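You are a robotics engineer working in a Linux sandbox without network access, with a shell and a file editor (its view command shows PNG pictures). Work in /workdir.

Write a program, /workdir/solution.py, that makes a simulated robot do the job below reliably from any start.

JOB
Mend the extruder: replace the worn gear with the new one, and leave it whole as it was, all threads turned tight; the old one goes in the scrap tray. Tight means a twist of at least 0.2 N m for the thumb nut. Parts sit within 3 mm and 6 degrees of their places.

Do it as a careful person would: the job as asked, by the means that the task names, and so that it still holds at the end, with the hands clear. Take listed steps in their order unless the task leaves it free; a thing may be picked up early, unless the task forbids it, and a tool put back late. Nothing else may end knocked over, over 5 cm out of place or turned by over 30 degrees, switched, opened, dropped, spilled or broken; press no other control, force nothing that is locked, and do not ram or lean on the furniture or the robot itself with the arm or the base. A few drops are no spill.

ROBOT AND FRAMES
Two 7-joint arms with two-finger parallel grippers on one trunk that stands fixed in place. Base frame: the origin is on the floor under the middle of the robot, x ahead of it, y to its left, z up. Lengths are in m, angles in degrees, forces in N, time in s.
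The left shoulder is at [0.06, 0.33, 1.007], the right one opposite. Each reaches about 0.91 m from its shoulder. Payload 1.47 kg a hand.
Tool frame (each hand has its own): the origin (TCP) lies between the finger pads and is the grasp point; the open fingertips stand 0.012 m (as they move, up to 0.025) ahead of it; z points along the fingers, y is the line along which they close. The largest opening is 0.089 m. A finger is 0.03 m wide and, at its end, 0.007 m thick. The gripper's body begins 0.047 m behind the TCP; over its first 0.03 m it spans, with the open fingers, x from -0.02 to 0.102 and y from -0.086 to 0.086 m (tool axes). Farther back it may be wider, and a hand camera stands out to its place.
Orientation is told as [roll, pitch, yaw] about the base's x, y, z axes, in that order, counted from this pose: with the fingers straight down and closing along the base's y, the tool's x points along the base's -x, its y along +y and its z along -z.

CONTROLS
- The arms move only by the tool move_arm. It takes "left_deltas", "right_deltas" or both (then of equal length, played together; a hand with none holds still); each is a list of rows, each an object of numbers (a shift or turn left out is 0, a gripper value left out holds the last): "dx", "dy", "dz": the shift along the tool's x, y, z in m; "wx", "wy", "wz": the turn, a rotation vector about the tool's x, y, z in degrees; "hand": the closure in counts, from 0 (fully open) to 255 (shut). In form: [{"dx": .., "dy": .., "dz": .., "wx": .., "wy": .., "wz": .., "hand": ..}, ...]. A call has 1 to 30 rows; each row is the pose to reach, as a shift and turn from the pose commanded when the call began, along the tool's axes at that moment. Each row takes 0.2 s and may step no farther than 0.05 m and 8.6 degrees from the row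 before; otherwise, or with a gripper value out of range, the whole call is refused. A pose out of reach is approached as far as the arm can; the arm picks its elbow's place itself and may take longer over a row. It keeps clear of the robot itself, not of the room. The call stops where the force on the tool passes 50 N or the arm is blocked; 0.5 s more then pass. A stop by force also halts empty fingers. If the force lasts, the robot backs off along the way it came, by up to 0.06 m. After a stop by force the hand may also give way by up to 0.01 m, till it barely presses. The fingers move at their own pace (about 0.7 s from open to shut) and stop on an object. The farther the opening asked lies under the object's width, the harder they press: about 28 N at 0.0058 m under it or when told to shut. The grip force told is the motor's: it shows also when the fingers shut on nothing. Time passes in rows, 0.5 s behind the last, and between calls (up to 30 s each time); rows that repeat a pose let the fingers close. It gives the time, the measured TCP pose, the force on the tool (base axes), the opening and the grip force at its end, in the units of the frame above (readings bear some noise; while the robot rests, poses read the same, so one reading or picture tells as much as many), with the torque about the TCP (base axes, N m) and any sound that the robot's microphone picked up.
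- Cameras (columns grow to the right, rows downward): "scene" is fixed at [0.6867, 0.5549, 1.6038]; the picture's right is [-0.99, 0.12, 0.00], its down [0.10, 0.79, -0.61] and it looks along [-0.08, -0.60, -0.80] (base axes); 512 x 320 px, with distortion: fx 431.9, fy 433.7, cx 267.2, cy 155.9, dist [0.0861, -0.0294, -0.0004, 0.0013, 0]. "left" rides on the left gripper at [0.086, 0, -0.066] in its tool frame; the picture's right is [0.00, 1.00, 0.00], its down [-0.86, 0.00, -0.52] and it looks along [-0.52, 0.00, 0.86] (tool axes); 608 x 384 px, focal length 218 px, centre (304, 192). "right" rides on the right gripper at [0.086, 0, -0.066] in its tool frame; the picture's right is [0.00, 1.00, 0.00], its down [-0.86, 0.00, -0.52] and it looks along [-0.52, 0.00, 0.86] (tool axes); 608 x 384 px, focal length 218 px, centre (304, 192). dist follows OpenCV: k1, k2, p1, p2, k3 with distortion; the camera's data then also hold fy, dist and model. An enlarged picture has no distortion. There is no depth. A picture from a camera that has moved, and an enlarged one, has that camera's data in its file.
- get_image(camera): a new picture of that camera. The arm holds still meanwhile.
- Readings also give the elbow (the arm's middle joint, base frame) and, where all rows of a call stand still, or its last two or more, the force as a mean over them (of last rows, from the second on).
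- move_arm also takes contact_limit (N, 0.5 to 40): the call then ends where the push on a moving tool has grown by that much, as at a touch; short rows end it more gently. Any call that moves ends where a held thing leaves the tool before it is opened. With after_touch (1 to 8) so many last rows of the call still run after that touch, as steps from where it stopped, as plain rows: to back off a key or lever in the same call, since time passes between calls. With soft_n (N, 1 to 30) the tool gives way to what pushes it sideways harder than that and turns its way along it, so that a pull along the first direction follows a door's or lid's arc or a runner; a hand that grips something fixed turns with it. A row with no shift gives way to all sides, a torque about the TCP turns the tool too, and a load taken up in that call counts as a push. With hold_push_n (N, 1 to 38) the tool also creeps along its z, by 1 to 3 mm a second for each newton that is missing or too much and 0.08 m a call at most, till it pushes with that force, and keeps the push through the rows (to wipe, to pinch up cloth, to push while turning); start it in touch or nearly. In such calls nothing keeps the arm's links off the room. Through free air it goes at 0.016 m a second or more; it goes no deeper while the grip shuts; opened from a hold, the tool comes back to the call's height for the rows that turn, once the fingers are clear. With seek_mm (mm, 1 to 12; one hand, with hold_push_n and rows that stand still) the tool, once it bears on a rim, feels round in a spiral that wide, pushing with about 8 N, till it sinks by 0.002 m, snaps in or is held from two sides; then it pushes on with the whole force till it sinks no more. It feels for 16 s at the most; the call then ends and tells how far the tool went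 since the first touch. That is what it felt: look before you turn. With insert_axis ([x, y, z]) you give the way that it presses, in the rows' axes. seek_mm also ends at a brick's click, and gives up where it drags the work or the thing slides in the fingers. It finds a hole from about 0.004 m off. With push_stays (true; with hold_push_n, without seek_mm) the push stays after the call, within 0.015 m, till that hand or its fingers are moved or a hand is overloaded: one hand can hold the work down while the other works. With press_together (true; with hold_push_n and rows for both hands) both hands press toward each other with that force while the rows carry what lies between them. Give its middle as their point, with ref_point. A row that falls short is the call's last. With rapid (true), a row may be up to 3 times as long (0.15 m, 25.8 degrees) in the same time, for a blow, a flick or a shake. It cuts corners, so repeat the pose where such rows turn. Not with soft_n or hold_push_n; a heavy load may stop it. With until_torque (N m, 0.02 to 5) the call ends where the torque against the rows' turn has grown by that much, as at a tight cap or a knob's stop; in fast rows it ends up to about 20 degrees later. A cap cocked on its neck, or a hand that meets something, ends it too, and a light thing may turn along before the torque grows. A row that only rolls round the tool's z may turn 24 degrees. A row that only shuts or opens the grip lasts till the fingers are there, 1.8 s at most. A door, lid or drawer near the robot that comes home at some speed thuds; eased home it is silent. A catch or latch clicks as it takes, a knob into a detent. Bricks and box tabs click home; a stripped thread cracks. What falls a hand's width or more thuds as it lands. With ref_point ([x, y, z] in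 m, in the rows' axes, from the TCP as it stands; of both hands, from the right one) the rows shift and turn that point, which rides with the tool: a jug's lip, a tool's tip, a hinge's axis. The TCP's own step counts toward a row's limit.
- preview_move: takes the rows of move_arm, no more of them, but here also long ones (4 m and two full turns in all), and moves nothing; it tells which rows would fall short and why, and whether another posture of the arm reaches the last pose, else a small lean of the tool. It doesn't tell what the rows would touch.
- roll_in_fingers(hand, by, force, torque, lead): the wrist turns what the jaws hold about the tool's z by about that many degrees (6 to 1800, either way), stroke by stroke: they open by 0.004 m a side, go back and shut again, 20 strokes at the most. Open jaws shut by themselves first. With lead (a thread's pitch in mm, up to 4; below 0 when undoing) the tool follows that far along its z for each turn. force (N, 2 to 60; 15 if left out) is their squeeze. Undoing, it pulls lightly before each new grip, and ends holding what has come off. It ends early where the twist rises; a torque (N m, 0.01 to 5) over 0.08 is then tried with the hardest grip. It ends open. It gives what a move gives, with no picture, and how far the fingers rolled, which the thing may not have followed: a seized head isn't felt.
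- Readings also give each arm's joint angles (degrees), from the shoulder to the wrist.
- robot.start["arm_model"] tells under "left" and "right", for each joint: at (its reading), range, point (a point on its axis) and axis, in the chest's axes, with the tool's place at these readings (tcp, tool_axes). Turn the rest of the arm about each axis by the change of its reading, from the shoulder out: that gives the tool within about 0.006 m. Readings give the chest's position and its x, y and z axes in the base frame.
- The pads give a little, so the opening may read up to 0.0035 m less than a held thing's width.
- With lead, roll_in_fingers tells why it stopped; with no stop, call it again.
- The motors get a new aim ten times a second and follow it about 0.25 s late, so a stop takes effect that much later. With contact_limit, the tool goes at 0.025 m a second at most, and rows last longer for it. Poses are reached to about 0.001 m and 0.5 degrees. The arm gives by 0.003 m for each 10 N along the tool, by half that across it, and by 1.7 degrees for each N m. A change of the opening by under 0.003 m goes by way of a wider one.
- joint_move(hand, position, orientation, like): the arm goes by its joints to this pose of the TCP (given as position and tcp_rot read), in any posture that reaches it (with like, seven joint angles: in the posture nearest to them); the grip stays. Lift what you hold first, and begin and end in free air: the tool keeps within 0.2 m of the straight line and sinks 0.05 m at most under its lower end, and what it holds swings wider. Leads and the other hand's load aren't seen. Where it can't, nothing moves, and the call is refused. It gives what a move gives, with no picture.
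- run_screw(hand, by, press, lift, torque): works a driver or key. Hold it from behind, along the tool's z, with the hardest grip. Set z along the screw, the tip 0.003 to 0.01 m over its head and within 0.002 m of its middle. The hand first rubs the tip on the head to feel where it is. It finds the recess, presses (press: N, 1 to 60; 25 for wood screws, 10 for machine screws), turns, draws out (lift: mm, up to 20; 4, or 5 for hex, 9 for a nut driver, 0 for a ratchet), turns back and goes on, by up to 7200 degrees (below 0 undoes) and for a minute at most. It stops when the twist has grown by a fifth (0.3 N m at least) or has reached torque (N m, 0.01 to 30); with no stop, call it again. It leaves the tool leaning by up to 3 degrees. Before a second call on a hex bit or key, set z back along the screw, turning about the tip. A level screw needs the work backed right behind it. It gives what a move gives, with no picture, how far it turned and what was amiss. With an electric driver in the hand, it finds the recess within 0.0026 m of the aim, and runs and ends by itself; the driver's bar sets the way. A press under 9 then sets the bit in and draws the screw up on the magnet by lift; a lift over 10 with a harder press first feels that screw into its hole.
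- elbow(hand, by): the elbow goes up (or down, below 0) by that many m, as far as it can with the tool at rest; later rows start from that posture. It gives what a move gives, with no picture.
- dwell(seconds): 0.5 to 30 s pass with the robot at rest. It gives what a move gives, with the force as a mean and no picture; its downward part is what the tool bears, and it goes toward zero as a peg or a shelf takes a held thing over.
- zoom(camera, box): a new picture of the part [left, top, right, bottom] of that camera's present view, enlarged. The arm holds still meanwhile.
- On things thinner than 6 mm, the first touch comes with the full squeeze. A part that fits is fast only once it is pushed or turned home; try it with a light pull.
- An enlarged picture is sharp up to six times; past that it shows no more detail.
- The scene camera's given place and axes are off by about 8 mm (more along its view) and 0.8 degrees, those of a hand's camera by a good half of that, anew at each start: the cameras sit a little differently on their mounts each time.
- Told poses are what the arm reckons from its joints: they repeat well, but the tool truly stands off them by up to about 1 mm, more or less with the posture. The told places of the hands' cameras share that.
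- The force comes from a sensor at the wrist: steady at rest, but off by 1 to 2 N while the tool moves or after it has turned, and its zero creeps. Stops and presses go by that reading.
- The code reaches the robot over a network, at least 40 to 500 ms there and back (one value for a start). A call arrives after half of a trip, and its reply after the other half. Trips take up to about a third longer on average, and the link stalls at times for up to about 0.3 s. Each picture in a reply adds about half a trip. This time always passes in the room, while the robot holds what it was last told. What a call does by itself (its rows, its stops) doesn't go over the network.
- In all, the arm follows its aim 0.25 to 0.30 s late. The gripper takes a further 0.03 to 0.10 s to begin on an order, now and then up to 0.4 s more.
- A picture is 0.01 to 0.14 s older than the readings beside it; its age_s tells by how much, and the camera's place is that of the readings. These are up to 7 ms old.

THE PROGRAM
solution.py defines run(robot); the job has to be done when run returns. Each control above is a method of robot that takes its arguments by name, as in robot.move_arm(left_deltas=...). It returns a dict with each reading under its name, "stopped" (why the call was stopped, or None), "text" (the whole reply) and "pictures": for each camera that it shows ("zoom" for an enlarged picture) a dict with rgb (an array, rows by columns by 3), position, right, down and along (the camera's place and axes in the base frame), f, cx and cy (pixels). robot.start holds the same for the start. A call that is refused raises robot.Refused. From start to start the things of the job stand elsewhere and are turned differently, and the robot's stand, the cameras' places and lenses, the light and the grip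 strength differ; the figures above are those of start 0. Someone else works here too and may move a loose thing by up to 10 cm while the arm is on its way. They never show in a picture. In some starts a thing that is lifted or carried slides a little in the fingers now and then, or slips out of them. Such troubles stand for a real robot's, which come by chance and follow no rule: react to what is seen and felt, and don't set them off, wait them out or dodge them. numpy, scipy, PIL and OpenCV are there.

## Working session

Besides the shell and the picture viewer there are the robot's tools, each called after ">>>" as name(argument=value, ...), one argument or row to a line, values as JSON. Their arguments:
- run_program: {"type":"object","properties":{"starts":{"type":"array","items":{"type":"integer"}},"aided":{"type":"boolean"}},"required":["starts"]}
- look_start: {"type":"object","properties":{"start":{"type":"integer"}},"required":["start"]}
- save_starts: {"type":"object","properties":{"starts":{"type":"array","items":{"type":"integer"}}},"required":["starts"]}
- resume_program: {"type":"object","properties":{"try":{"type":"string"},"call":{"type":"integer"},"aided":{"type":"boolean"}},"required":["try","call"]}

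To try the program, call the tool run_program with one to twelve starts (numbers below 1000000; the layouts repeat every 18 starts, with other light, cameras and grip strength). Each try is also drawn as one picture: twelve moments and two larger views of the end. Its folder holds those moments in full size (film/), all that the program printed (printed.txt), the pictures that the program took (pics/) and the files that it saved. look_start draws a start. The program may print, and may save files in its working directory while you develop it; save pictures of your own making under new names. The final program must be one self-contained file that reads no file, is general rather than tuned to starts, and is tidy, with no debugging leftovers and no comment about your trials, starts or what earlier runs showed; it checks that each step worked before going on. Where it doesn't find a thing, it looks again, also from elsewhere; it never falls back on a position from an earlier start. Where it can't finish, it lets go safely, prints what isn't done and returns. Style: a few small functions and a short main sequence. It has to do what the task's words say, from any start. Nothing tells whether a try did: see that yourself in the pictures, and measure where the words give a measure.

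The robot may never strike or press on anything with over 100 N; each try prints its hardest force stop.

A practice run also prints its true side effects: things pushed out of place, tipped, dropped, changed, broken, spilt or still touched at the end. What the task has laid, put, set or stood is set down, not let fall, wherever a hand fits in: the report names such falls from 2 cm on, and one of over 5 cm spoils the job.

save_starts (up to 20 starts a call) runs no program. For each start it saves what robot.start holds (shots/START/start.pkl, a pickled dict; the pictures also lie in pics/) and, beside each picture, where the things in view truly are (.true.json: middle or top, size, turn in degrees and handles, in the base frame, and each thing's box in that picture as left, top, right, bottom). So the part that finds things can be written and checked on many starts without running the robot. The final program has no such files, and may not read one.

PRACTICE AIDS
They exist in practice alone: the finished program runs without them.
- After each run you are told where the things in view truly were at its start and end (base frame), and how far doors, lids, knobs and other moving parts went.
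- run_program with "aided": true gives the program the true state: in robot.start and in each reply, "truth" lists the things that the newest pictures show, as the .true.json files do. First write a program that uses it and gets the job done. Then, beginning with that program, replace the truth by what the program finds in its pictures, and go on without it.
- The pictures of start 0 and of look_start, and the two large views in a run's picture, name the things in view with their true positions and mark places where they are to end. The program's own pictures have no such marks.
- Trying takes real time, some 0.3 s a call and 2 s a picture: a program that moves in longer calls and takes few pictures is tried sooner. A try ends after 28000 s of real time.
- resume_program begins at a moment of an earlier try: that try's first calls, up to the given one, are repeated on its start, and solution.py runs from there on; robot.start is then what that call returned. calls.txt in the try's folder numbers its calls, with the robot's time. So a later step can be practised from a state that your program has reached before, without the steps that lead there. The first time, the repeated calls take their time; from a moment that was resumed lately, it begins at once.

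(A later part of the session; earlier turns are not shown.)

```bash
cd /workdir/dev; cat seeing.py hand.py
```

```text
# ---------------------------------------------------------------- the bench as a map

USUAL_BENCH_HEIGHT, TRAY_FLOOR = 0.74, 0.004


def colours(rgb):
    """Masks of what the pixels show, with the light evened out on the green bench."""
    soft = cv2.GaussianBlur(rgb.astype(np.float32) + 1, (0, 0), 0.8)
    r, g, b = soft.transpose(2, 0, 1)
    greenish = (g > r) & (g > 1.08 * b) & (g > 0.57 * (r + b)) & (g < 0.8 * (r + b)) & (g > 50)
    if greenish.any():
        soft *= (115, 145, 110) / np.median(soft[greenish], 0)
    r, g, b = soft.transpose(2, 0, 1)
    masks = {"bench": (g > 1.12 * r) & (g > 1.12 * b) & (g < 1.6 * r) & (g < 1.7 * b) & (g > 50),
             "red": (r > 1.7 * g) & (r > 1.9 * b) & (r > 55),
             "blue": (b > 1.5 * r) & (b > 1.1 * g),
             "brass": (g > 1.9 * b) & (r > 0.95 * g) & (r < 1.7 * g) & (r > 45)}
    masks["dark"] = (soft.max(2) < 75) & ~np.any(list(masks.values()), 0)
    coloured = masks["bench"] | masks["red"] | masks["blue"] | ndimage.binary_dilation(masks["brass"], iterations=2)
    masks["other"] = ndimage.binary_opening(~coloured, iterations=2)
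    return masks


def blobs(view, mask, height, smallest, largest):
    """The middles of the mask's patches whose area on that level lies within the bounds, largest first."""
    contours, _ = cv2.findContours(mask.astype(np.uint8), cv2.RETR_LIST, cv2.CHAIN_APPROX_SIMPLE)
    found = []
    for contour in contours:
        outline = view.on_level(contour[:, 0], height)[:, :2].astype(np.float32)
        area = cv2.contourArea(cv2.convexHull(outline))
        if smallest < area < largest and cv2.contourArea(contour, oriented=True) < 0:
            found.append((area, np.r_[cv2.minAreaRect(outline)[0], height]))
    return [middle for _, middle in sorted(found, key=lambda blob: -blob[0])]


class Bench:
    """What lies where on the bench, seen from above."""
    CELL, CORNER, SIZE = 0.004, np.array([0.1, -0.6]), (250, 300)
    UNKNOWN, FREE, BLUE, RED = range(4)
    RIMS = {BLUE: 0.010, RED: 0.018}

    def __init__(self, height):
        self.height = height
        self.cells = self.CORNER + self.CELL * np.indices(self.SIZE).transpose(1, 2, 0)
        self.kind = np.zeros(self.SIZE, int)

    def update(self, view):
        """Takes in what a picture shows steeply enough from above. A tray shows at its foot and its rim alike."""
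        masks = colours(view.rgb)
        kind = np.select([view.hidden(), masks["bench"], masks["blue"], masks["red"]],
                         [-1, self.FREE, self.BLUE, self.RED], self.UNKNOWN)
        level = lambda up: np.dstack([self.cells, np.full(self.SIZE, self.height + up)])
        shown = lambda up: ndimage.map_coordinates(kind, view.pixels(level(up)).T[::-1], order=0, cval=-1).T
        seen = shown(0)
        for tray, rim in self.RIMS.items():
            seen[(seen == tray) & (shown(rim) == self.FREE)] = self.FREE
        near = np.linalg.norm(level(0) - view.eye, axis=2) < 1.7 * (view.eye[2] - self.height)
        self.kind = np.where((seen >= 0) & near, seen, self.kind)

    def top(self):
        """The cells within the bench's outline."""
        corners = np.argwhere(self.kind == self.FREE)[:, ::-1].astype(np.int32)
        mask = np.zeros(self.SIZE, np.uint8)
        return (cv2.fillConvexPoly(mask, cv2.convexHull(corners), 1) if len(corners) else mask) > 0

    def low(self, extruder):
        """The cells where a loose part may lie."""
        return self.top() & (self.relief(extruder) < 0.04)

    def relief(self, extruder):
        """How high things may stand. Whatever is wide and no tray rises, at the back, like the leaning leaflet."""
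        grown = lambda mask, by: ndimage.distance_transform_edt(~mask) * self.CELL <= by
        wide = lambda mask, half: grown(~grown(~mask, half), half)
        back = self.cells[..., 0] > extruder[0] - 0.06
        strange = (self.kind == self.UNKNOWN) & (self.away(extruder) > 0.08) & (back | self.top())
        strange = wide(strange, 0.025) | wide((self.kind == self.BLUE) | strange, 0.06)
        heights = 0.02 * strange + 1.4 * self.CELL * ndimage.distance_transform_edt(strange)
        heights = np.minimum(heights, np.where(back, 0.28, 0.045))
        for tray, rim in self.RIMS.items():
            shaded_wall = (self.kind == self.UNKNOWN) & grown(self.kind == tray, 0.006)
            outside = wide((self.kind != tray) & ~shaded_wall, 0.02)
            heights = np.maximum(heights, ~outside * np.where(grown(outside, 0.012), rim, TRAY_FLOOR))
        return ndimage.grey_dilation(heights, 3)

    def read(self, layer, points):
        index = np.rint((np.asarray(points)[..., :2] - self.CORNER) / self.CELL).astype(int)
        return layer[tuple(np.moveaxis(np.clip(index, 0, np.array(self.SIZE) - 1), -1, 0))]

    def shows(self, kind, middle, radius):
        """Whether the bench is of that kind all round a point."""
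        return np.mean(self.kind[self.away(middle) < radius] == kind) > 0.8

    def near_tray(self, point):
        return np.isin(self.kind[self.away(point) < 0.025], (self.BLUE, self.RED)).any()

    def away(self, point):
        return np.linalg.norm(self.cells - point[:2], axis=2)

    def room(self):
        """For each cell, how far the bare bench goes round it."""
        return ndimage.distance_transform_edt(self.kind == self.FREE) * self.CELL


# ---------------------------------------------------------------- a hand

class Trouble(Exception):
    """A step did not go as it should."""


FULL_GAP, WRIST, OUT_OF_REACH = 0.0888, (0, 0, -0.247), "out of reach"
MOUNT = pose((0.086, 0, -0.066)) @ leaning(-31.15) @ spin(90)
ACROSS = pose(turn=(90, 0, 0))


def fingertip(gap):
    """How far ahead of the TCP the fingertips stand; they swing on an arc."""
    return np.sqrt(0.055 ** 2 - (gap / 2 - 0.009) ** 2) - 0.0298


def fingers(gap):
    """The fingers and their links, in the tool's frame turned by ACROSS."""
    half, tip = gap / 2 / MM, fingertip(gap) / MM
    shape = [block(76, 40, -50, 50, at=(0, -62), blank=True)]
    for side in (-1, 1):
        layer = lambda a, b: sorted((side * (half + a), side * (half + b)))
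        shape += [block(29.5, 38, *layer(0.05, 2.4), at=(0, tip - 19.95), rounded=3.6),
                  block(28.85, 38, *layer(2.4, 7.6), at=(0, tip - 17.9), rounded=2.7),
                  block(28, 55, *layer(7.7, 16), at=(0, tip - 42), blank=True),
                  block(30, 45, *layer(1, 42), at=(0, tip - 60), blank=True)]
    return shape


def hand_outline(gap):
    """Points on slices through the hand and on its camera's line of sight, in the tool's frame."""
    half, tip = gap / 2 / MM, fingertip(gap) / MM
    finger = [(-15, 15, half, half + thick, tip - back)
              for thick, back in ((7.5, 0), (13, 11), (13, 26), (17, 42), (32, 58))]
    body = [(-23, 23, 5, 50, -47), (-8, 8, 58, half + 48, -52), (-8, 8, 58, half + 40, -68)]
    body += [(x, x, 5, 52, -z) for z in range(62, 190, 15) for x in (-20 - z / 10, 20 + z / 10)]
    camera = [(75, 102, 5, 15, -65), (110, 110, 5, 15, -85), (45, 72, 5, 5, -95)]
    back = [(-56, -40, 5, 16, z) for z in (-83, -100, -118)]
    row = lambda a, b: np.linspace(a, b, int(np.ceil(abs(b - a) / 9)) + 1)
    points = [(x, side * y, z) for x0, x1, y0, y1, z in finger + body + camera + back
              for x in row(x0, x1) for y in row(y0, y1) for side in (-1, 1)]
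    return MM * np.array(points + [(86 * k, 0, 15 - 81 * k) for k in np.arange(0.3, 0.9, 0.07)])


class Hand:
    """One arm, moved by poses in the base frame."""

    def __init__(self, robot, side):
        self.robot, self.side = robot, side
        self.mirror = 1 if side == "left" else -1
        self.shoulder = np.add(robot.start["chest position"], robot.start["arm_model"][side]["point"][0])
        self.correction, self.bias = np.eye(4), np.zeros(3)
        self.read(robot.start)
        self.aim = self.at

    def read(self, reply):
        value = lambda name: np.array(reply[f"{self.side}_{name}"])
        turn = Rotation.from_euler("xyz", value("tcp_rot"), degrees=True).as_rotvec(degrees=True)
        self.at = pose(value("position") + self.bias, turn) @ FINGERS_DOWN
        self.gap, self.force, self.moment = value("finger_gap"), value("contact_force"), value("moment")
        self.wrist_flipped = abs(value("joint angles")[4]) > 90 and value("joint angles")[5] < 0

    def bearing(self, position):
        return np.degrees(np.arctan2(*(position - self.shoulder)[1::-1]))

    def heading(self, T):
        """The tool's yaw, counted from the arm's line. The wrist has its stop at 0 and 360."""
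        return (yaw_of(T @ FINGERS_DOWN) - self.bearing(T[:3, 3])) % 360

    def headed(self, position, heading):
        return tool_pose(position, self.bearing(np.array(position)) + heading)

    def overreach(self, T):
        """By how much the arm would have to be longer for this pose."""
        wrist = carry(T, WRIST) - self.shoulder
        along = wrist @ T[:3, 2]
        return max(0.0, np.hypot(np.sqrt(wrist @ wrist - along ** 2) - 0.076, along) - 0.642)

    def splay(self, T):
        """By how many degrees the tool would point farther outward than the forearm, so that the wrist flips."""
        wrist = (carry(T, WRIST) - self.shoulder) * (1, 1, 0)
        reach = np.linalg.norm(wrist)
        return max(0.0, np.degrees(np.arctan2(T[:3, 2] @ wrist / reach, -T[2, 2])) - 140 * (reach - 0.3))

    def drawn_in(self, T):
        inward = (self.shoulder - T[:3, 3]) * (1, 1, 0)
        while self.overreach(T) > 0:
            T = shifted(T, 0.002 * inward / np.linalg.norm(inward))
        return T

    def unfold(self, goal):
        """Goes there by the joints, into the posture with the elbow up and the wrist the right way round."""
        like = [-self.mirror * self.bearing(goal[:3, 3]), 0, 0, 110, 0, 70, self.mirror * (self.heading(goal) - 180)]
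        orientation = Rotation.from_matrix((goal @ FINGERS_DOWN)[:3, :3]).as_euler("xyz", degrees=True)
        self.read(self.robot.joint_move(hand=self.side, position=goal[:3, 3].tolist(),
                                        orientation=orientation.tolist(), like=[float(v) for v in like]))
        self.aim = self.at

    def play(self, steps, gap=None, **options):
        """Plays rows of (shift, turn) from the present aim. Gives why they were cut short, if they were."""
        rows = [dict(zip(("dx", "dy", "dz", "wx", "wy", "wz"), map(float, np.r_[step]))) for step in steps]
        if gap is not None:
            rows[0]["hand"] = int(np.clip(round(255 * (1 - gap / FULL_GAP)), 0, 255))
        reply = self.robot.move_arm(**{f"{self.side}_deltas": rows}, **options)
        self.read(reply)
        cut_short = reply["stopped"] or (OUT_OF_REACH if OUT_OF_REACH in reply["text"] else None)
        self.aim = self.at if cut_short else self.aim @ pose(*steps[-1])
        return cut_short

    def path(self, start, goal, step):
        swing = self.heading(goal) - self.heading(start) + wrap(self.bearing(goal[:3, 3]) - self.bearing(start[:3, 3]))
        lean, shift = turn_of(inv(start) @ spin(-swing) @ goal), goal[:3, 3] - start[:3, 3]
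        n = int(max(np.linalg.norm(shift) / step, (abs(swing) + np.linalg.norm(lean)) / 8)) + 1
        return [pose(start[:3, 3] + t * shift, (0, 0, t * swing)) @ pose(turn=turn_of(start)) @ pose(turn=t * lean)
                for t in np.arange(1, n + 1) / n]

    def route(self, start, goal, step):
        """A path that swings far only with the fingers straight down."""
        stops = [start, goal]
        if abs(self.heading(goal) - self.heading(start)) > 60:
            stops[1:1] = [straight_down(T) for T in stops if lean_of(T) < 175]
        return [T for a, b in zip(stops, stops[1:]) for T in self.path(a, b, step)]

    def follow(self, goals, step=0.04, gap=None, **options):
        poses = [T for a, b in zip([self.aim] + goals, goals) for T in self.path(a, b, step)]
        for k in range(0, len(poses), 24):
            relative = [inv(self.aim) @ T for T in poses[k:k + 24]]
            cut_short = self.play([(T[:3, 3], turn_of(T)) for T in relative], gap, **options)
            if cut_short:
                return cut_short
        return None

    def move(self, *goals, **options):
        """A move through free air."""
        cut_short = self.follow(list(goals), **options)
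        if cut_short:
            raise Trouble(f"a move was cut short ({cut_short})")

    def rise(self, by, **options):
        self.move(shifted(self.aim, by * UP), **options)

    def feel(self, goal, force):
        """Goes slowly, and stops at a touch. Gives why it stopped, if it did."""
        return self.follow([goal], step=0.005 if force > 6 else 0.003, contact_limit=force)

    def lower(self, by, force):
        return self.feel(shifted(self.aim, -by * UP), force)

    def grip(self, gap):
        self.play([((0, 0, 0), (0, 0, 0))] * 2, gap)

    def grips(self, width):
        return -3.5 * MM < self.gap - width < 6 * MM

    def roll(self, degrees, advance=0.0, pace=20, **options):
        """Rolls about the tool's z, clockwise seen from behind, and advances along it."""
        n = min(30, int(np.ceil(abs(degrees) / pace)))
        steps = [((0, 0, advance * k / n), (0, 0, degrees * k / n)) for k in range(1, n + 1)]
        return self.play(steps, **options)

    def view(self, picture):
        """The readings are brought in line with the camera's pose, so that seeing and moving agree."""
        view = View(picture, self.correction)
        tool = view.camera @ inv(MOUNT @ self.correction)
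        self.bias = self.bias + (tool - self.at)[:3, 3]
        self.at, self.aim = tool, shifted(self.aim, (tool - self.aim)[:3, 3] / 2)
        view.in_the_way = [(fingers(self.gap), tool @ ACROSS)]
        return view

    def look(self):
        return self.view(self.robot.get_image(camera=self.side)["pictures"][self.side])

    def look_at(self, point, radius):
        """An enlarged picture of a ball round that point."""
        lens = self.robot.start["pictures"][self.side]
        size = np.array(lens["rgb"].shape[1::-1])
        x, y, depth = carry(inv(self.at @ MOUNT @ self.correction), point)
        box = size * np.clip(2 * lens["f"] * radius / max(depth, MM) / size[1], 1 / 6, 1)
        corner = np.clip(lens["f"] * np.array([x, y]) / max(depth, MM) + size / 2 - box / 2, 0, size - box)
        reply = self.robot.zoom(camera=self.side, box=[int(v) for v in np.r_[corner, corner + box]])
        return self.view(reply["pictures"]["zoom"])

    def calibrate(self):
        """Finds how the camera sits on its mount from where it sees the fingers."""
        self.correction = np.eye(4)
        view = self.look_at(carry(self.at, (0, 0, 0.008)), 0.04)
        shape, told = view.in_the_way.pop()
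        seen, share = locate(view, shape, told, 0.014, 0.014, (4, 4, 4, 0.2, 0.3, 0.05))
        self.correction = inv(view.camera) @ told @ inv(seen) @ view.camera
        return share > 0.6
```

```bash
cd /workdir/dev; sed -n 1,430p job.py
```

```text
# ---------------------------------------------------------------- the things

STUD, DOWEL, IDLER = (-24, 17), (24, -17), (18.6, 2)
EXTRUDER = [block(110, 100, -60, -48, rounded=1.5), block(42, 42, -48, -5.5, rounded=5, blank=True),
            block(67.8, 51.9, -5.5, 0, rounded=1.5), disc(2.4, 0, 15),
            disc(5.9, 0, 22, STUD), disc(2.8, 22, 33.5, STUD),
            disc(6, 0, 22, DOWEL), disc(3.1, 22, 26.6, DOWEL), disc(1.6, 29.9, 30, DOWEL),
            disc(6.3, 0, 8.2, IDLER), disc(2.7, 8.2, 8.21, IDLER),
            block(8, 11, 0, 7.5, (11, 20.9)), block(8, 11, 0, 7.5, (11, -20.9))]
NUT = [disc(13, -2, 7, sides=12), disc(7, -7, -2), disc(3.3, 7, 7.01), disc(3.3, -7.01, -7)]
COVER = [block(68, 52, -4, 4, clear=True), disc(3.5, -4, 4, STUD, clear=True), disc(3.5, -4, 4, DOWEL, clear=True)]
GEAR = [disc(9, 0, 9.4), disc(8.4, 9.4, 10), disc(10, -10, 0), disc(2.75, 10, 10.01), disc(2.75, -10.01, -10)]
BANDED_GEAR = GEAR + [disc(10.1, -7.6, -3.6)]

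COVER_CORE = MM * np.array([(x, y, 0) for x in range(-30, 31, 5) for y in range(-22, 24, 5)])

PLATE_HEIGHT, TRAVEL_HEIGHT, HOVER = 0.060, 0.15, 0.044
LEANS, END_LEAN = (-35, 45), -52
SEEN, CANTED = 0.5, 0.15


class Thing:
    """period: the turn after which it looks the same (0: round). at: its pose, None while it is lost."""

    def __init__(self, name, shape, radius, period):
        self.name, self.shape, self.radius, self.period = name, shape, radius * MM, period
        self.at = None

    def turns(self, within=180, step=5):
        half = min(self.period / 2, within)
        return [spin(a) for a in np.arange(-half, half + 1, step)]


class Part(Thing):
    """Measures in mm. tints: the colours that tell it on the bench and on the extruder. holds: where on its axis
    the pads take it, upright and upside down. bite: how far the fingertips go past that. seat: its middle on the
    extruder. entry: how far over that it is clear of the pins. tilts: the ways it may lie, the likeliest first."""

    def __init__(self, name, shape, tints, radius, period, width, holds, bite, seat, entry, tilts):
        super().__init__(name, shape, radius, period)
        self.tints, self.tilts, self.holds = tints, tilts, np.array(holds) * MM
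        self.width, self.opening, self.bite, self.entry = width * MM, (width + 14) * MM, bite * MM, entry * MM
        self.seat, self.seated = pose(np.array(seat) * MM), False
        self.yaws = (0, 180) if period == 180 else range(0, 360, 10)
        self.corners = np.concatenate([prism.starts for prism in shape])
        self.turnings = 0

    def rests(self, tilts, last):
        """Groups of turns that lay it at these tilts, to every side. The last known turn joins those near it."""
        for tilt in tilts:
            step = 15 if 30 < tilt < 150 else 45
            for sides in np.arange(0, 360, step).reshape(-1, 4) if tilt % 180 else [[0]]:
                turns = [spin(a) @ leaning(tilt) @ spin(-a) @ turn for a in sides for turn in self.turns(10, 10)]
                yield turns + [last] * any(turn[:, 2] @ last[:, 2] > 0.97 for turn in turns)


def gear(name, shape, tints):
    return Part(name, shape, tints, radius=13, period=0, width=18, holds=(5, -5), bite=4,
                seat=(0, 0, 10), entry=18, tilts=[(0, 180), (95,), (40, 140), (20, 65, 120)])


# ---------------------------------------------------------------- seeing them

class Cell:
    """The bench, the things on it, and the hand that works there."""

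    def __init__(self, robot):
        self.robot, self.bench = robot, Bench(USUAL_BENCH_HEIGHT)
        self.extruder = Thing("extruder", EXTRUDER, radius=50, period=360)
        self.nut = Part("thumb nut", NUT, ("brass", "brass"), radius=15, period=30, width=25.5, holds=(2.5, 2.5),
                        bite=6.5, seat=(*STUD, 37), entry=6, tilts=[(0, 180), (90,), (40, 140)])
        self.cover = Part("cover", COVER, None, radius=40, period=180, width=52, holds=(0, 0), bite=3,
                          seat=(0, 0, 26), entry=14, tilts=[(0, 180, 15, 165), (30, 150), (90,)])
        self.worn_gear = gear("worn gear", BANDED_GEAR, ("other", "blue"))
        self.new_gear = gear("new gear", GEAR, ("brass", "brass"))
        self.parts = [self.nut, self.cover, self.worn_gear, self.new_gear]
        self.hand = self.held = self.in_hand = self.middle = None
        self.headings, self.bumps, self.mishaps = deque((40, 130, 180, 230, 320)), [], 0

    def known(self, but=None):
        """The shapes and poses of the things whose place is known."""
        if self.held:
            self.held.at = self.hand.at @ self.in_hand
        return [(t.shape, t.at) for t in self.parts + [self.extruder] if t.at is not None and t is not but]

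    def clearance(self, points, but):
        """How far points are from the known things but one, as far as that is little."""
        clear = np.full(points.shape[:-1], 0.02)
        for shape, T in self.known(but):
            local, corners = carry(inv(T), points), np.concatenate([prism.starts for prism in shape])
            near = ((local > corners.min(0) - 0.02) & (local < corners.max(0) + 0.02)).all(-1)
            clear[near] = np.min([clear[near]] + [prism.distance(local[near]) for prism in shape], 0)
        return clear

    def seat(self, part):
        return self.extruder.at @ part.seat

    def note(self, part, at):
        """Notes where a part lies by itself, and whether that is on its pins."""
        off, level = at[:3, 3] - self.seat(part)[:3, 3], lean_of(at) < 8
        part.at = pose(at[:3, 3], (0, 0, yaw_of(at))) if level else at
        part.seated = level and np.linalg.norm(off[:2]) < 0.004 and off[2] < part.entry + MM

    def place_extruder(self, at):
        """What sits on the extruder moves with it."""
        for part in self.parts:
            if part.seated:
                part.at = at @ (part.seat if part.at is None else inv(self.extruder.at) @ part.at)
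        self.extruder.at, self.middle = at, at[:3, 3]

    def close_up(self, thing, guess, reach):
        view = self.hand.look_at(guess[:3, 3], thing.radius + reach)
        view.in_the_way += self.known(but=thing)
        return view

    def measure(self, thing, guess, reach, depth, turns):
        """The thing's pose near a guess, standing level, and the share of its edges that show there."""
        freedom = (2, 2, 2 * bool(depth), 0, 0, 2 * bool(thing.period))
        return locate(self.close_up(thing, guess, reach), thing.shape, guess, reach, depth, freedom, turns)

    def doubt(self, part, at, view):
        """Grows as a part at this pose would float, or be sunk into something, by more than the view can tell."""
        corners, distance = carry(at, part.corners), np.linalg.norm(at[:3, 3] - view.eye)
        height = corners[:, 2].min() - self.bench.height
        if part is self.cover:
            clear = self.clearance(carry(at, COVER_CORE), part)
            unrest = max(-height, min(height, clear.min() - 0.006))
            return 0.05 * max(0, np.sum(clear < 0) - 2) + 15 * max(0, unrest / distance - 0.015)
        floors = (0, TRAY_FLOOR) if self.bench.near_tray(at[:3, 3]) else (0,)
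        unrest = min(abs(min(self.clearance(corners, part).min(), height - floor)) for floor in floors)
        slack = 0.03 if part is self.nut and abs(at[2, 2]) < 0.9 else 0.007
        return 15 * max(0, unrest / distance - slack)

    def recognise(self, part, guess, reach, depth):
        """The pose of a loose part near a guess, whichever way up it lies, and how well it suits the picture.
        The pose that explains the most edges wins; the way it was last seen to lie has a head start."""
        view, level = self.close_up(part, guess, reach), pose(guess[:3, 3], (0, 0, yaw_of(guess)))
        best = (-np.inf, guess, 0)
        others = [p.at[:3, 3] for p in self.parts if p is not part and p.at is not None and p.tints]
        for tilts in part.tilts:
            for turns in part.rests(tilts, inv(level) @ guess):
                tips = 0 if part is self.cover and abs(turns[0][2, 2]) > 0.99 else 1.5
                freedom = (2, 2, 2, tips, tips, 2 * bool(part.period))
                at, share = locate(view, part.shape, level, reach, depth, freedom, turns)
                length = len(view.edges(part.shape, at, 1)[0]) * view.pixel_size(at[:3, 3]) / (7 * part.width)
                doubt, as_before = self.doubt(part, at, view), part.at is not None and at[:, 2] @ guess[:, 2] > 0.9
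                merit = (share - 0.2) * length - doubt + 0.2 * (as_before and part is not self.cover)
                if merit > best[0] and all(np.linalg.norm(p - at[:3, 3]) > 0.012 for p in others):
                    best = (merit, at, share - doubt)
            if best[2] > (0.8 if part is self.cover else 0.65):
                break
        _, at, share = best
        sunk, ray = max(0, self.bench.height - carry(at, part.corners)[:, 2].min()), view.eye - at[:3, 3]
        return shifted(at, ray * sunk / ray[2]), share

    def sight(self, part, reach=0.008):
        """Measures a part that lies near where it was last seen."""
        at, share = (self.measure(part, part.at, reach, 0.006, part.turns(15)) if part.seated
                     else self.recognise(part, part.at, reach, 0.008))
        if share < SEEN:
            part.at, part.seated = None, False
            self.headings.rotate(-1)
            raise Trouble(f"the {part.name} is not where it should be")
        self.note(part, at)

    def sight_extruder(self):
        at, share = self.measure(self.extruder, self.extruder.at, 0.008, 0, self.extruder.turns(10))
        if share < SEEN:
            self.find_extruder()
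            raise Trouble("the extruder was not where it should be")
        self.place_extruder(at)

    def check_grip(self):
        part = self.held
        if part and not self.hand.grips(part.width):
            self.held, part.at, part.seated = None, None, False
            raise Trouble(f"the {part.name} has slipped out of the fingers")

    def sight_held(self):
        """Measures how the part lies in the fingers, where it may slide and tip. Gives whether it was seen;
        the cover can't be seen edge on."""
        self.check_grip()
        part, guess, pivot = self.held, self.hand.at @ self.in_hand, inv(self.in_hand)[:3, 1]
        if part is self.cover and abs((inv(self.in_hand) @ MOUNT)[2, 3]) < 0.04:
            return False
        yaws = part.turns(10 * (part is self.nut), 10)
        turns = [pose(turn=pivot * a) @ yaw for a in range(-12, 13, 6) for yaw in yaws]
        squared = part is self.cover and abs(self.in_hand[1, 2]) < CANTED
        freedom = (2, 1, 2, 0, 1.5, 0) if squared else (2, 2, 2, 1.5, 1.5, 2 * bool(part.period))
        T, share = locate(self.close_up(part, guess, 0.006), part.shape, guess, 0.005, 0.008, freedom, turns)
        if share > SEEN:
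            self.in_hand = inv(self.hand.at) @ T
        return share > SEEN

    # ------------------------------------------------------------ searching

    def chart(self):
        view = self.hand.look()
        view.in_the_way += self.known()
        self.bench.update(view)
        return view

    def overviews(self):
        """Wide pictures of the bench from one side after the other."""
        for _ in range(len(self.headings)):
            above = np.r_[self.middle[:2], self.bench.height + 0.25]
            goal = self.hand.headed(above, self.hand.mirror * self.headings[0])
            self.travel(self.hand.drawn_in(goal), None if self.held else FULL_GAP)
            yield self.chart()
            self.headings.rotate(-1)

    def dark_base(self, view):
        """The middle of the dark patch that has most of the bench and its trays round it."""
        a = np.radians(np.arange(0, 360, 10))
        ring = 0.09 * np.c_[np.cos(a), np.sin(a), 0 * a]
        bare = lambda p: np.mean(self.bench.read(self.bench.kind, p + ring) != Bench.UNKNOWN)
        patches = blobs(view, colours(view.rgb)["dark"] & ~view.hidden(), self.bench.height + 0.012, 0.006, 0.025)
        return max((p for p in patches if bare(p) > 0.5), key=bare, default=None)

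    def find_extruder(self):
        for view in self.overviews():
            view.in_the_way = view.in_the_way[:1]
            base = self.dark_base(view)
            if base is not None:
                guess = pose(np.r_[base[:2], self.bench.height + PLATE_HEIGHT])
                depth = 0.015 if self.extruder.at is None else 0
                at, share = self.measure(self.extruder, guess, 0.02, depth, self.extruder.turns())
                if share > SEEN:
                    self.place_extruder(at)
                    return self.chart()
        raise Trouble("the extruder is nowhere to be seen")

    def search_area(self):
        return self.bench.low(self.middle) & (self.bench.away(self.hand.shoulder) < 0.85)

    def cover_guesses(self, view):
        """Where the clear cover might lie: where a wide picture shows something like its outline, or on the stud."""
        bench, masks, cover = self.bench, colours(view.rgb), self.cover
        view.bring_out_faint_edges(but=masks["red"] | masks["blue"] | masks["dark"] | view.hidden())
        view.in_the_way = []
        middle = pose(np.r_[self.middle[:2], bench.height + 0.004])
        shifts = bench.cells[self.search_area() & (bench.away(self.middle) < 0.3)] - self.middle[:2]
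        found = [search(view, cover.shape[:1], middle @ turn, np.c_[shifts, 0 * shifts[:, 0]], 2.0)
                 for turn in cover.turns()]
        stud = self.seat(self.nut)
        swung = [stud @ spin(a) @ inv(stud) @ self.seat(cover) for a in (0, 20, -20, 40, -40)]
        return [T for _, T in sorted(found, key=lambda f: -f[0])[:2]] + swung

    def guesses(self, part, wide):
        """Where a part might lie: at small patches of its tint on the bench, or on the extruder low down or on top."""
        bench, area, low = self.bench, (part.width + 0.004) ** 2, self.search_area()
        patches = blobs(wide, colours(wide.rgb)[part.tints[0]] & ~wide.hidden(), bench.height + 0.012, area / 8, 4 * area)
        yield from [pose(p) for p in patches if bench.read(low, p)][:6]
        close = self.hand.look_at(self.middle - 0.02 * UP, 0.08)
        close.in_the_way += [(shape, T) for shape, T in self.known() if shape not in (EXTRUDER, COVER)]
        mask = ndimage.binary_closing(colours(close.rgb)[part.tints[1]], iterations=2) & ~close.hidden()
        for height, within in ((0.085, 0.05), (0.02, 0.1)):
            patches = blobs(close, mask, bench.height + height, area / 40, 4 * area)
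            yield from [pose(p) for p in patches if np.linalg.norm((p - self.middle)[:2]) < within][:3]

    def find(self, part):
        """Looks for a part that is lost."""
        if part.at is not None:
            return
        part.turnings = 0
        for view in self.overviews():
            best = (None, SEEN + (0.1 if part.tints else 0.2))
            for guess in self.guesses(part, view) if part.tints else self.cover_guesses(view):
                best = max(best, self.recognise(part, guess, 0.016, 0.02), key=lambda found: found[1])
                if best[1] > 0.8:
                    break
            if best[0] is not None:
                return self.note(part, best[0])
        raise Trouble(f"the {part.name} is nowhere to be seen")

    def find_tray(self):
        """The middle of the scrap tray."""
        for view in self.overviews():
            red = ndimage.binary_closing(colours(view.rgb)["red"], iterations=2)
            for middle in blobs(view, red, self.bench.height + 0.015, 0.007, 0.012):
                return middle
        raise Trouble("the scrap tray is nowhere to be seen")

    # ------------------------------------------------------------ choosing ways

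    def intrusion(self, points, part, margin, headroom=0.0):
        """For each set of points: how deep they lie in the bench's things, or near the known ones but this part."""
        bench = self.bench
        sunk = bench.read(bench.relief(self.middle), points) + bench.height + headroom - points[..., 2]
        clear = self.clearance(points, part)
        return np.maximum([4 * sunk, margin - clear, 25 * (1.5 * MM - clear)], 0).sum(0).sum(-1) / MM

    def costs(self, tools, part, gap=None):
        """For each pose of the tool at a part: how far it is from being in reach, clear of things and untried."""
        hand, tools = self.hand, np.array(tools)
        outline = hand_outline(part.opening if gap is None else gap)
        cost = self.intrusion(np.array([carry(T, outline) for T in tools]), part, 0.005)
        cost += [0.3 * lean_of(T @ FINGERS_DOWN) + 10 * hand.overreach(T) / MM + 4 * hand.splay(T)
                 + 5 * max(abs(hand.heading(T) - 180) - 155, 0) for T in tools]
        for bump in self.bumps:
            off = inv(bump) @ tools
            alike = 1.0 * (abs(off[:, 1, 1]) > 0.9) + (off[:, 2, 2] > 0.99) + (abs(off[:, 0, 3]) < 0.005)
            cost += 20 * alike * (np.linalg.norm(off[:, :3, 3], axis=1) < 0.05)
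        return cost

    def best(self, tools, part, heading=None, flaws=0, gap=None):
        """The tool's pose of the least cost. A hand that is already there likes to stay turned as it is."""
        hand = self.hand
        heading, weight = (hand.heading(hand.aim), 0.01) if heading is None else (heading, 10)
        habit = [weight * abs(hand.heading(T) - heading)
                 - 20 * (np.linalg.norm((T - hand.aim)[:3, 3]) < 0.06 and angle_between(T, hand.aim) < 25) for T in tools]
        return tools[int(np.argmin(self.costs(tools, part, gap) + flaws + habit))]

    def raised(self, T, height=TRAVEL_HEIGHT):
        return self.hand.drawn_in(shifted(T, max(0, self.bench.height + height - T[2, 3]) * UP))

    def high_road(self, goal):
        hand = self.hand
        start = self.raised(hand.aim)
        return [start] + [hand.drawn_in(T) for T in hand.route(start, self.raised(goal), 0.04)]

    def low_road(self, goal):
        """A way that keeps the held part no higher than it has to be, so that it would not fall far."""
        hand, lifts = self.hand, np.arange(0, TRAVEL_HEIGHT, 0.006)
        path = [hand.aim] + hand.route(hand.aim, goal, 0.015)
        outline = np.r_[hand_outline(hand.gap), carry(self.in_hand, self.held.corners[::3])]
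        points = np.array([carry(T, outline) - lifts[:, None, None] * T[:3, 2] for T in path])
        intrusion = self.intrusion(points, self.held, margin=0.012, headroom=0.022)
        blocked = intrusion > intrusion[:, -1:] + 1
        needed = ndimage.maximum_filter1d((blocked * (lifts + lifts[1])).max(1), 3)
        return [hand.drawn_in(backed(T, by)) for T, by in zip(path, needed)]

    def travel(self, goal, gap=None):
        """Over everything, and carefully down to the goal. An arm that has got tangled is unfolded anew."""
        hand, step = self.hand, 0.025 if self.held else 0.04
        way = self.low_road(goal) if self.held else self.high_road(goal)
        cut_short = gap is not None and hand.follow(way[:1], step) or hand.follow(way, step, gap)
        if cut_short == OUT_OF_REACH or not cut_short and hand.wrist_flipped:
            hand.follow([self.raised(hand.aim, 0.22)], step)
            hand.unfold(self.raised(straight_down(goal), 0.22))
            cut_short = hand.follow(way[-1:], step, gap)
        cut_short = cut_short or way[-1][2, 3] > goal[2, 3] + MM and hand.feel(goal, 8)
        self.check_grip()
        if cut_short:
            self.bumps.append(goal)
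            raise Trouble(f"the hand did not get there ({cut_short})")

    def free_spots(self, part, count):
        """The handiest places of bare bench for a part, well apart from each other and from where the hand failed."""
        bench, spots = self.bench, []
        taken = [(p.at, p.radius) for p in self.parts if p is not part and p.at is not None]
        room = np.min([bench.room(), bench.away(self.middle) - 0.07]
                      + [bench.away(T[:3, 3]) - radius for T, radius in taken + [(T, 0) for T in self.bumps]], 0)
        cost, reach = bench.away(self.middle) + 5 * np.maximum(part.radius + 0.035 - room, 0), bench.away(self.hand.shoulder)
        usable = (room > part.radius + 0.01) & (reach > 0.3) & (reach < 0.67)
        if not usable.any():
            raise Trouble(f"there is no room for the {part.name}")
        while usable.any() and len(spots) < count:
            spots.append(bench.cells[usable][cost[usable].argmin()])
            usable &= bench.away(spots[-1]) > 0.04
        return spots


# ---------------------------------------------------------------- handling parts

def righting_lean(part, in_hand):
    """The lean of the tool that brings a held part into the most upright of its rests that the hand can manage.
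    A part tips the last few degrees by itself, but the cover has to be stood true on its end."""
    slant = np.degrees(np.arctan2(in_hand[0, 2], -in_hand[2, 2]))
    for tilt in (0, 90, -90, 180) if abs(in_hand[1, 2]) < 0.7 else ():
        lean = wrap(slant - tilt)
        if part.period == 180 and abs(tilt) == 90:
            if END_LEAN <= lean <= LEANS[1] + 5:
                return lean
        elif LEANS[0] - 20 <= lean <= LEANS[1] + 20:
            return np.clip(lean, *LEANS)
    return 0


def nestle(part, in_hand, leans):
    """Moves a part between the pads till the fingers stay off its floor at each of these leans."""
    for lean in 3 * leans:
        down = leaning(-lean)[:3, 2]
        lowest = (fingertip(part.width) - 0.0036) * down[2] + 0.0112 * abs(down[0]) + 0.0036
        sunk, way = lowest + MM - (carry(in_hand, part.corners) @ down).max(), down * (2, 0, 1)
        in_hand = shifted(in_hand, max(sunk, 0) * way / (way @ down))
    return in_hand


def grasp_of(cell, part, heading=None):
    """The best pose of the tool to grip a part from above, in tight places with the fingers' edges or very tips.
    A part that has tipped over is gripped so that it can be set down a quarter turn nearer to upright, and that
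    counts for more with each try; where its sides are not free, a gear is gripped by its ends.
    The more the hand slants to the cover, the nearer to its end it grips it."""
    at, tools, flaws = part.at, [], []
    lying = part is not cell.cover and 20 < lean_of(at) < 160
    yaw = np.degrees(np.arctan2(at[1, 2], at[0, 2])) if lying else yaw_of(at)
    yaws = range(0, 360, 180 if part is cell.nut else 90) if lying else part.yaws
    hold, pads = part.holds[int(lean_of(at) > 135)] * UP, (fingertip(part.width) - part.bite) * UP
    ways = [(0, 0, 0)] if part.seated else ([(lean, 0, 0) for lean in (0, -10, 10, -20, 20, 30, *LEANS)]
                                            + [(0, x, z) for x in (-9, 0, 9) for z in (0, 4)]
                                            + [(lean, 0.35 * lean, 0) for lean in (-20, 20)])
    for lean, x, z in ways:
        for turn in yaws:
            in_hand = inv(tool_pose(at[:3, 3], yaw + turn) @ leaning(lean)) @ at
            later = righting_lean(part, in_hand)
            if part is cell.cover:
                hold = (-0.035 * in_hand[2, 0] * abs(in_hand[2, 0]), 0, 0)
            in_hand = shifted(in_hand, pads + MM * np.array([x, 0, z]) - carry(in_hand, hold) * (1, 0, 1))
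            in_hand = nestle(part, in_hand, (lean, later))
            tools.append(at @ inv(in_hand))
            flaws.append(0.7 * (1 + part.turnings) * lean_of(FINGERS_DOWN @ leaning(later) @ in_hand)
                         + 4 * carry(in_hand, hold)[2] / MM + 1.5 * abs(x) + max(0, -20 - lean))
    return cell.best(tools, part, heading, flaws)


def hover(cell, part, heading=None):
    """Brings the open fingers over a part, turned as they are to grip it, and measures it from there."""
    cell.find(part)
    grasp = grasp_of(cell, part, heading)
    for _ in range(3):
        cell.travel(cell.hand.drawn_in(backed(grasp, HOVER)), part.opening)
        if part.seated:
            cell.sight_extruder()
        cell.sight(part, 0.003 if part.seated else 0.008)
        grasp = grasp_of(cell, part)
        if angle_between(grasp, cell.hand.aim) < 25:
            return grasp
```

```bash
cd /workdir/dev; sed -n 431,848p job.py
```

```text
    raise Trouble(f"the {part.name} looks different each time")


def drag_out(cell, part):
    """Draws a part into the open with the shut fingers' tips pressed on its top. One that is on edge tips over,
    face up if there is room."""
    hand, corners = cell.hand, carry(part.at, part.corners)
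    top = np.r_[part.at[:2, 3], corners[:, 2].max()]
    halo = corners + 0.5 * (corners - top) * (1, 1, 0) + 0.003 * UP
    ways = np.array([0.03 * spin(a)[:3, 0] for a in range(0, 360, 20)])
    blocked = sum(cell.intrusion(halo + k * ways[:, None], part, 0) for k in (0.3, 0.6, 1, 1.5))
    way = ways[np.argmin(blocked + ways @ part.at[:3, 2] / MM)]
    tools = [shifted(tool_pose(top, yaw) @ leaning(lean) @ pose(-fingertip(0) * UP), 0.25 * lean * MM * UP)
             for yaw in range(0, 360, 20) for lean in (0, 20)]
    cell.travel(shifted(cell.best(tools, part, gap=0), 0.015 * UP), 0)
    if hand.lower(0.017 + top[2] - part.at[2, 3], 3):
        hand.rise(-0.001)
        hand.follow([shifted(hand.aim, way)], step=0.003)
    hand.rise(0.03, step=0.015)
    part.at = None
    cell.bumps.clear()


def approach(cell, part, heading=None):
    """Brings the open fingers down round a part. One that they have twice failed to get round is moved first,
    and so is the cover if it stands on a long edge."""
    cell.find(part)
    if part is cell.cover and abs(part.at[2, 1]) > 0.6:
        drag_out(cell, part)
    hand, grasp = cell.hand, hover(cell, part, heading)
    if not part.seated and sum(np.linalg.norm((bump - grasp)[:2, 3]) < 0.04 for bump in cell.bumps) >= 2:
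        drag_out(cell, part)
        grasp = hover(cell, part, heading)
    if hand.feel(backed(grasp, 0.025), 5) or hand.feel(grasp, 5):
        if np.linalg.norm((hand.at - grasp)[:3, 3]) > (0.004 if part.seated else 0.006):
            cell.bumps.append(grasp)
            raise Trouble(f"the fingers met something at the {part.name}")


def close_on(cell, part):
    cell.hand.grip(0)
    if not cell.hand.grips(part.width):
        cell.hand.grip(part.opening)
        cell.bumps.append(cell.hand.aim)
        raise Trouble(f"the fingers did not close on the {part.name}")


def lift(cell, part):
    """Lifts the gripped part, clear of its pins if it is on them. The pads have centred it, and have squared
    the cover unless that lay canted."""
    cell.held, cell.in_hand = part, inv(cell.hand.at) @ part.at
    cell.in_hand[1, 3] = 0
    if part is cell.cover and abs(cell.in_hand[1, 2]) < CANTED:
        y = cell.in_hand[:3, 1]
        cell.in_hand[:3, :3] = pose(turn=np.degrees(np.cross(y, (0, np.sign(y[1]), 0))))[:3, :3] @ cell.in_hand[:3, :3]
    stuck = cell.hand.feel(backed(cell.hand.aim, part.entry + 0.004), 5)
    cell.check_grip()
    if stuck:
        let_go(cell)
        raise Trouble(f"the {part.name} did not come away")
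    part.seated = False
    cell.sight_held()


def take(cell, part):
    if cell.held is not part:
        approach(cell, part)
        close_on(cell, part)
        lift(cell, part)


def take_square(cell, part):
    """Takes a part upright in the middle of the fingers, by way of the bench where it can't be had so at once."""
    take(cell, part)
    if lean_of(cell.in_hand @ FINGERS_DOWN) > 12 or abs(cell.in_hand[0, 3]) > 0.006:
        lay_aside(cell, part)
        take(cell, part)


def release(cell):
    """Notes that the held part now stands by itself."""
    part, cell.held = cell.held, None
    cell.note(part, cell.hand.at @ cell.in_hand)


def let_go(cell):
    cell.hand.grip(cell.held.opening)
    release(cell)
    cell.hand.rise(0.03, step=0.015)


def placing(cell, spots, floor):
    """The best pose of the tool to set the held part down on one of the spots.
    A part that is not upright then is laid so that the hand can lean over it for the next quarter turn."""
    part, tool = cell.held, leaning(righting_lean(cell.held, cell.in_hand)) @ pose(-cell.in_hand[:3, 3])
    rest = FINGERS_DOWN @ tool @ cell.in_hand
    height = floor - carry(rest, part.corners)[:, 2].min()
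    places = [cell.hand.headed(np.r_[spot[:2], height], a) for spot in spots for a in range(0, 360, 15)]
    flaws = np.arange(len(spots)).repeat(24).astype(float)
    if lean_of(rest) > 45:
        onward = spin(90 * (abs(rest[1, 2]) > 0.7)) @ leaning(LEANS[int(rest[1, 2] - rest[0, 2] < 0.5)])
        flaws += cell.costs([backed(T @ onward, 0.025) for T in places], part)
    return cell.best([T @ tool for T in places], part, flaws=flaws)


def grip_anew(cell):
    """Swings the open fingers round the top of the cover, which stands on its end, for its second quarter turn."""
    hand, cover = cell.hand, cell.cover
    hand.grip(cover.opening)
    release(cell)
    hand.move(grasp_of(cell, cover, hand.heading(hand.aim)))
    close_on(cell, cover)
    lift(cell, cover)


def set_down(cell, spots, floor, kind):
    """Stands the held part on one of the spots, feeling for the floor there."""
    part, hand = cell.held, cell.hand
    goal = placing(cell, spots, floor)
    spot = (goal @ cell.in_hand)[:3, 3]
    cell.travel(shifted(goal, 0.025 * UP))
    cell.chart()
    if not cell.bench.shows(kind, spot, part.radius + 0.01):
        raise Trouble(f"the place for the {part.name} has changed")
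    cell.sight_held()
    goal = placing(cell, [spot], floor)
    touched = hand.feel(shifted(goal, 0.008 * UP), 3) or hand.lower(0.014, 3)
    cell.check_grip()
    if not touched or hand.at[2, 3] - goal[2, 3] > (0.007 if len(cell.bumps) < 2 else 0.018):
        cell.bumps.append(goal)
        raise Trouble(f"the {part.name} did not come to stand")
    if part is cell.cover and abs((hand.at @ cell.in_hand)[2, 2]) < 0.5:
        return grip_anew(cell)
    let_go(cell)
    cell.sight(part)


def lay_aside(cell, part):
    """Stands a part upright on the bare bench."""
    for _ in range(5):
        take(cell, part)
        tipped = lean_of(cell.in_hand @ FINGERS_DOWN) > 35
        part.turnings += tipped
        set_down(cell, cell.free_spots(part, 25 if tipped else 1), cell.bench.height, Bench.FREE)
        if lean_of(part.at) < 10:
            part.turnings = 0
            return
    raise Trouble(f"the {part.name} won't stand upright")


def line_up(cell, part, heading=None):
    """Holds the part upright just over its pins. Gives the tool's pose for the part on its seat."""
    hand = cell.hand
    take_square(cell, part)
    seatings = lambda: [cell.seat(part) @ spin(a) @ inv(cell.in_hand) for a in part.yaws]
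    cell.travel(hand.drawn_in(shifted(cell.best(seatings(), part, heading), (part.entry + 0.018) * UP)))
    for _ in range(4):
        cell.sight_extruder()
        if not cell.sight_held():
            lay_aside(cell, part)
            raise Trouble(f"the {part.name} was not to be seen in the fingers")
        goal = min(seatings(), key=lambda T: angle_between(T, hand.aim))
        over = shifted(goal, (part.entry + 0.004) * UP)
        miss = (hand.at - over) @ cell.in_hand[:, 3]
        if np.linalg.norm(miss[:2]) < 0.7 * MM and abs(miss[2]) < 2 * MM:
            break
        if hand.feel(over, 5):
            cell.check_grip()
            raise Trouble(f"the {part.name} met something over its seat")
    return goal


def check_seated(cell, part):
    cell.sight_extruder()
    cell.sight(part, 0.003)
    off = np.linalg.norm((part.at - cell.seat(part))[:3, 3])
    if off > 2.5 * MM:
        raise Trouble(f"the {part.name} is {off / MM:.1f} mm off its seat")


def fit(cell, part):
    """Slides the gear or the cover down onto its seat."""
    hand = cell.hand
    goal = line_up(cell, part)
    hand.lower(hand.at[2, 3] - goal[2, 3] + 0.003, 6)
    cell.check_grip()
    if (hand.at @ cell.in_hand)[2, 3] - cell.seat(part)[2, 3] > 2.5 * MM:
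        raise Trouble(f"the {part.name} did not go down onto its seat")
    let_go(cell)
    check_seated(cell, part)


# ---------------------------------------------------------------- the thumb nut

PITCH, STROKE = 0.001, 270
PRESS = 0.004
TIGHT = 0.28


def regrip_nut(cell, heading):
    """Turns the open fingers back round the nut and grips it anew. Gives its height over the seat."""
    hand, nut = cell.hand, cell.nut
    hand.grip(nut.opening)
    hand.roll(hand.heading(hand.aim) - heading)
    cell.sight(nut, 0.005)
    over = nut.holds[0] + fingertip(nut.width) - nut.bite
    hand.move(hand.headed(nut.at[:3, 3] + over * UP, heading), step=0.01)
    close_on(cell, nut)
    return nut.at[2, 3] - cell.seat(nut)[2, 3]


def turn_nut(cell, degrees, **options):
    cut_short = cell.hand.roll(degrees, PITCH * degrees / 360, **options)
    cell.nut.at = shifted(cell.nut.at, -PITCH * degrees / 360 * UP) @ spin(-degrees)
    return cut_short


def on_thread(cell):
    """A light pull tells whether the thread holds the nut. If not, the nut is left a little raised."""
    hand, start = cell.hand, cell.hand.aim
    holds = hand.follow([shifted(start, 0.003 * UP)], step=0.0005, contact_limit=3) and hand.grips(cell.nut.width)
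    if holds:
        hand.move(start)
    else:
        cell.nut.at = shifted(cell.nut.at, 0.003 * UP)
    return holds


def undo_nut(cell):
    """While the nut is tight, the hand presses the extruder onto the bench so that it does not turn along."""
    hand, nut = cell.hand, cell.nut
    approach(cell, nut, heading=45)
    for stroke in range(14):
        height = regrip_nut(cell, 45)
        if stroke == 0 or height < 0.4 * MM:
            hand.rise(-PRESS)
            turn_nut(cell, -60, pace=6)
            hand.rise(PRESS)
            turn_nut(cell, 60 - STROKE)
        else:
            turn_nut(cell, -STROKE)
        if height > nut.entry - 2 * MM and not on_thread(cell):
            return lift(cell, nut)
    raise Trouble("the thumb nut does not come off")


def start_nut(cell):
    """Sets the nut on the stud and turns it about its own axis, pressing lightly, till the thread has it."""
    hand, nut, cover = cell.hand, cell.nut, cell.cover
    line_up(cell, nut, heading=315)
    if cell.measure(cover, cell.seat(cover), MM, 0, [np.eye(4)])[1] < SEEN:
        cover.at, cover.seated = None, False
        raise Trouble("the cover no longer sits on its pins")
    touched = hand.lower(0.012, 3)
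    cell.check_grip()
    if not touched:
        raise Trouble("the thumb nut did not meet the stud")
    hand.rise(-0.0015)
    axis = pose((hand.aim @ cell.in_hand)[:3, 3])
    angles = np.arange(7.5, STROKE, 7.5)
    hand.follow([axis @ pose((0, 0, -PITCH * a / 360), (0, 0, -a)) @ inv(axis) @ hand.aim for a in angles])
    hand.rise(0.0015)
    if not on_thread(cell):
        raise Trouble("the thread did not take the thumb nut")
    release(cell)


def twist_home(cell):
    """One slow stroke with the extruder pressed onto the bench. Once the nut bears on the cover it goes on
    in small steps. Gives whether the twist, read at rest, has come up to tight."""
    hand = cell.hand
    hand.rise(-PRESS)
    if any(turn_nut(cell, 45, pace=3, until_torque=0.15) for _ in range(STROKE // 45 - 1)):
        hand.rise(-PRESS)
        for _ in range(18):
            turn_nut(cell, 3)
            if hand.moment[2] > TIGHT:
                return True
    hand.rise(PRESS)
    return False


def tighten_nut(cell):
    for _ in range(16):
        if regrip_nut(cell, 315) > 1.3 * MM:
            turn_nut(cell, STROKE, until_torque=0.2)
        elif twist_home(cell):
            cell.hand.grip(cell.nut.opening)
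            cell.hand.rise(0.035, step=0.015)
            return check_seated(cell, cell.nut)
    raise Trouble("the thumb nut does not get tight")


# ---------------------------------------------------------------- the job

def choose_hand(cell):
    """Takes the arm with the shorter reach to the work, and swings the other one aside."""
    robot = cell.robot
    view = View(robot.start["pictures"]["scene"])
    cell.bench.update(view)
    cell.middle = cell.dark_base(view)
    if cell.middle is None:
        cell.middle = np.array([0.55, 0, cell.bench.height])
    masks, low = colours(view.rgb), cell.bench.low(cell.middle)
    level = cell.bench.height + 0.015
    places = [(cell.middle, 0.58)] + [(p, 0.63) for p in blobs(view, masks["red"], level, 0.004, 0.02)]
    places += [(p, 0.68) for p in blobs(view, masks["brass"], level, 0.0001, 0.0007) if cell.bench.read(low, p)]
    strain = lambda hand: max(np.linalg.norm((p - hand.shoulder)[:2]) - easy for p, easy in places)
    cell.hand, idle = sorted((Hand(robot, "left"), Hand(robot, "right")), key=strain)
    idle.unfold(idle.headed(idle.shoulder + (0.28, 0.08 * idle.mirror, 0.05), 180 - 130 * idle.mirror))
    hand, toward = cell.hand, (cell.middle - cell.hand.shoulder) * (1, 1, 0)
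    hand.unfold(hand.headed(hand.shoulder + 0.42 * toward / np.linalg.norm(toward), 180 - 140 * hand.mirror))


def survey(cell):
    hand = cell.hand
    hand.grip(0.04)
    if not hand.calibrate():
        raise Trouble("the camera does not see the fingers")
    for part in (cell.nut, cell.cover, cell.worn_gear):
        part.seated = True
    cell.find_extruder()
    cell.find(cell.new_gear)
    hover(cell, cell.nut, heading=45)
    error = cell.nut.at[2, 3] - cell.seat(cell.nut)[2, 3]
    cell.nut.at = shifted(cell.nut.at, -error * UP)
    cell.place_extruder(shifted(cell.extruder.at, error * UP))
    cell.bench.height = cell.extruder.at[2, 3] - PLATE_HEIGHT


def take_off_nut(cell):
    cell.find(cell.nut)
    if cell.nut.seated:
        undo_nut(cell)
    lay_aside(cell, cell.nut)


def scrap_worn_gear(cell):
    """A gear that has fallen into the tray is set down there anew, unless the fingers keep failing to get it."""
    worn, tray = cell.worn_gear, cell.find_tray()
    if cell.mishaps > 6 and not cell.held:
        hover(cell, worn)
        if np.linalg.norm((worn.at[:3, 3] - tray)[:2]) < 0.045:
            return
    take(cell, worn)
    set_down(cell, [tray], cell.bench.height + TRAY_FLOOR, Bench.RED)


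def screw_on_nut(cell):
    nut = cell.nut
    if not cell.cover.seated:
        if cell.held is nut:
            lay_aside(cell, nut)
        fit(cell, cell.cover)
    cell.find(nut)
    if nut.seated:
        approach(cell, nut, heading=315)
        close_on(cell, nut)
        if not on_thread(cell):
            lift(cell, nut)
    if not nut.seated:
        start_nut(cell)
    tighten_nut(cell)


def back_off(cell):
    """Frees the hand from whatever it was at. A part that is stuck is let go."""
    hand = cell.hand
    cell.check_grip()
    if not cell.held:
        hand.grip(hand.gap + 0.012)
    stuck = hand.feel(backed(hand.aim, HOVER), 10) not in (None, OUT_OF_REACH)
    cell.check_grip()
    if stuck and cell.held:
        let_go(cell)


def attempt(cell, step, tries=16):
    """Gives whether the step was done. After a mishap it begins anew from how things then stand."""
    cell.bumps, cell.mishaps = [], 0
    while cell.mishaps < tries:
        try:
            if cell.mishaps and cell.hand:
                back_off(cell)
            step(cell)
            return True
        except Exception as mishap:
            cell.mishaps += 1
            print(f"Mishap: {mishap}.")
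    return False


def withdraw(cell):
    """Sets down what the hand still holds and lifts it clear."""
    if cell.held:
        lay_aside(cell, cell.held)
    cell.hand.grip(cell.hand.gap + 0.012)
    cell.travel(cell.raised(cell.hand.aim, 0.25))


STEPS = [("choose an arm", choose_hand),
         ("find the extruder and the new gear", survey),
         ("take off the thumb nut", take_off_nut),
         ("take off the cover", lambda cell: lay_aside(cell, cell.cover)),
         ("put the worn gear in the scrap tray", scrap_worn_gear),
         ("fit the new gear", lambda cell: fit(cell, cell.new_gear)),
         ("fit the cover", lambda cell: fit(cell, cell.cover)),
         ("screw the thumb nut on tight", screw_on_nut)]


def run(robot):
    cell = Cell(robot)
    to_do = list(STEPS)
    while to_do and attempt(cell, to_do[0][1]):
        to_do.pop(0)
    if cell.hand:
        attempt(cell, withdraw)
    print("Not done: " + ", ".join(name for name, _ in to_do) + "." if to_do else "The extruder is mended.")
```

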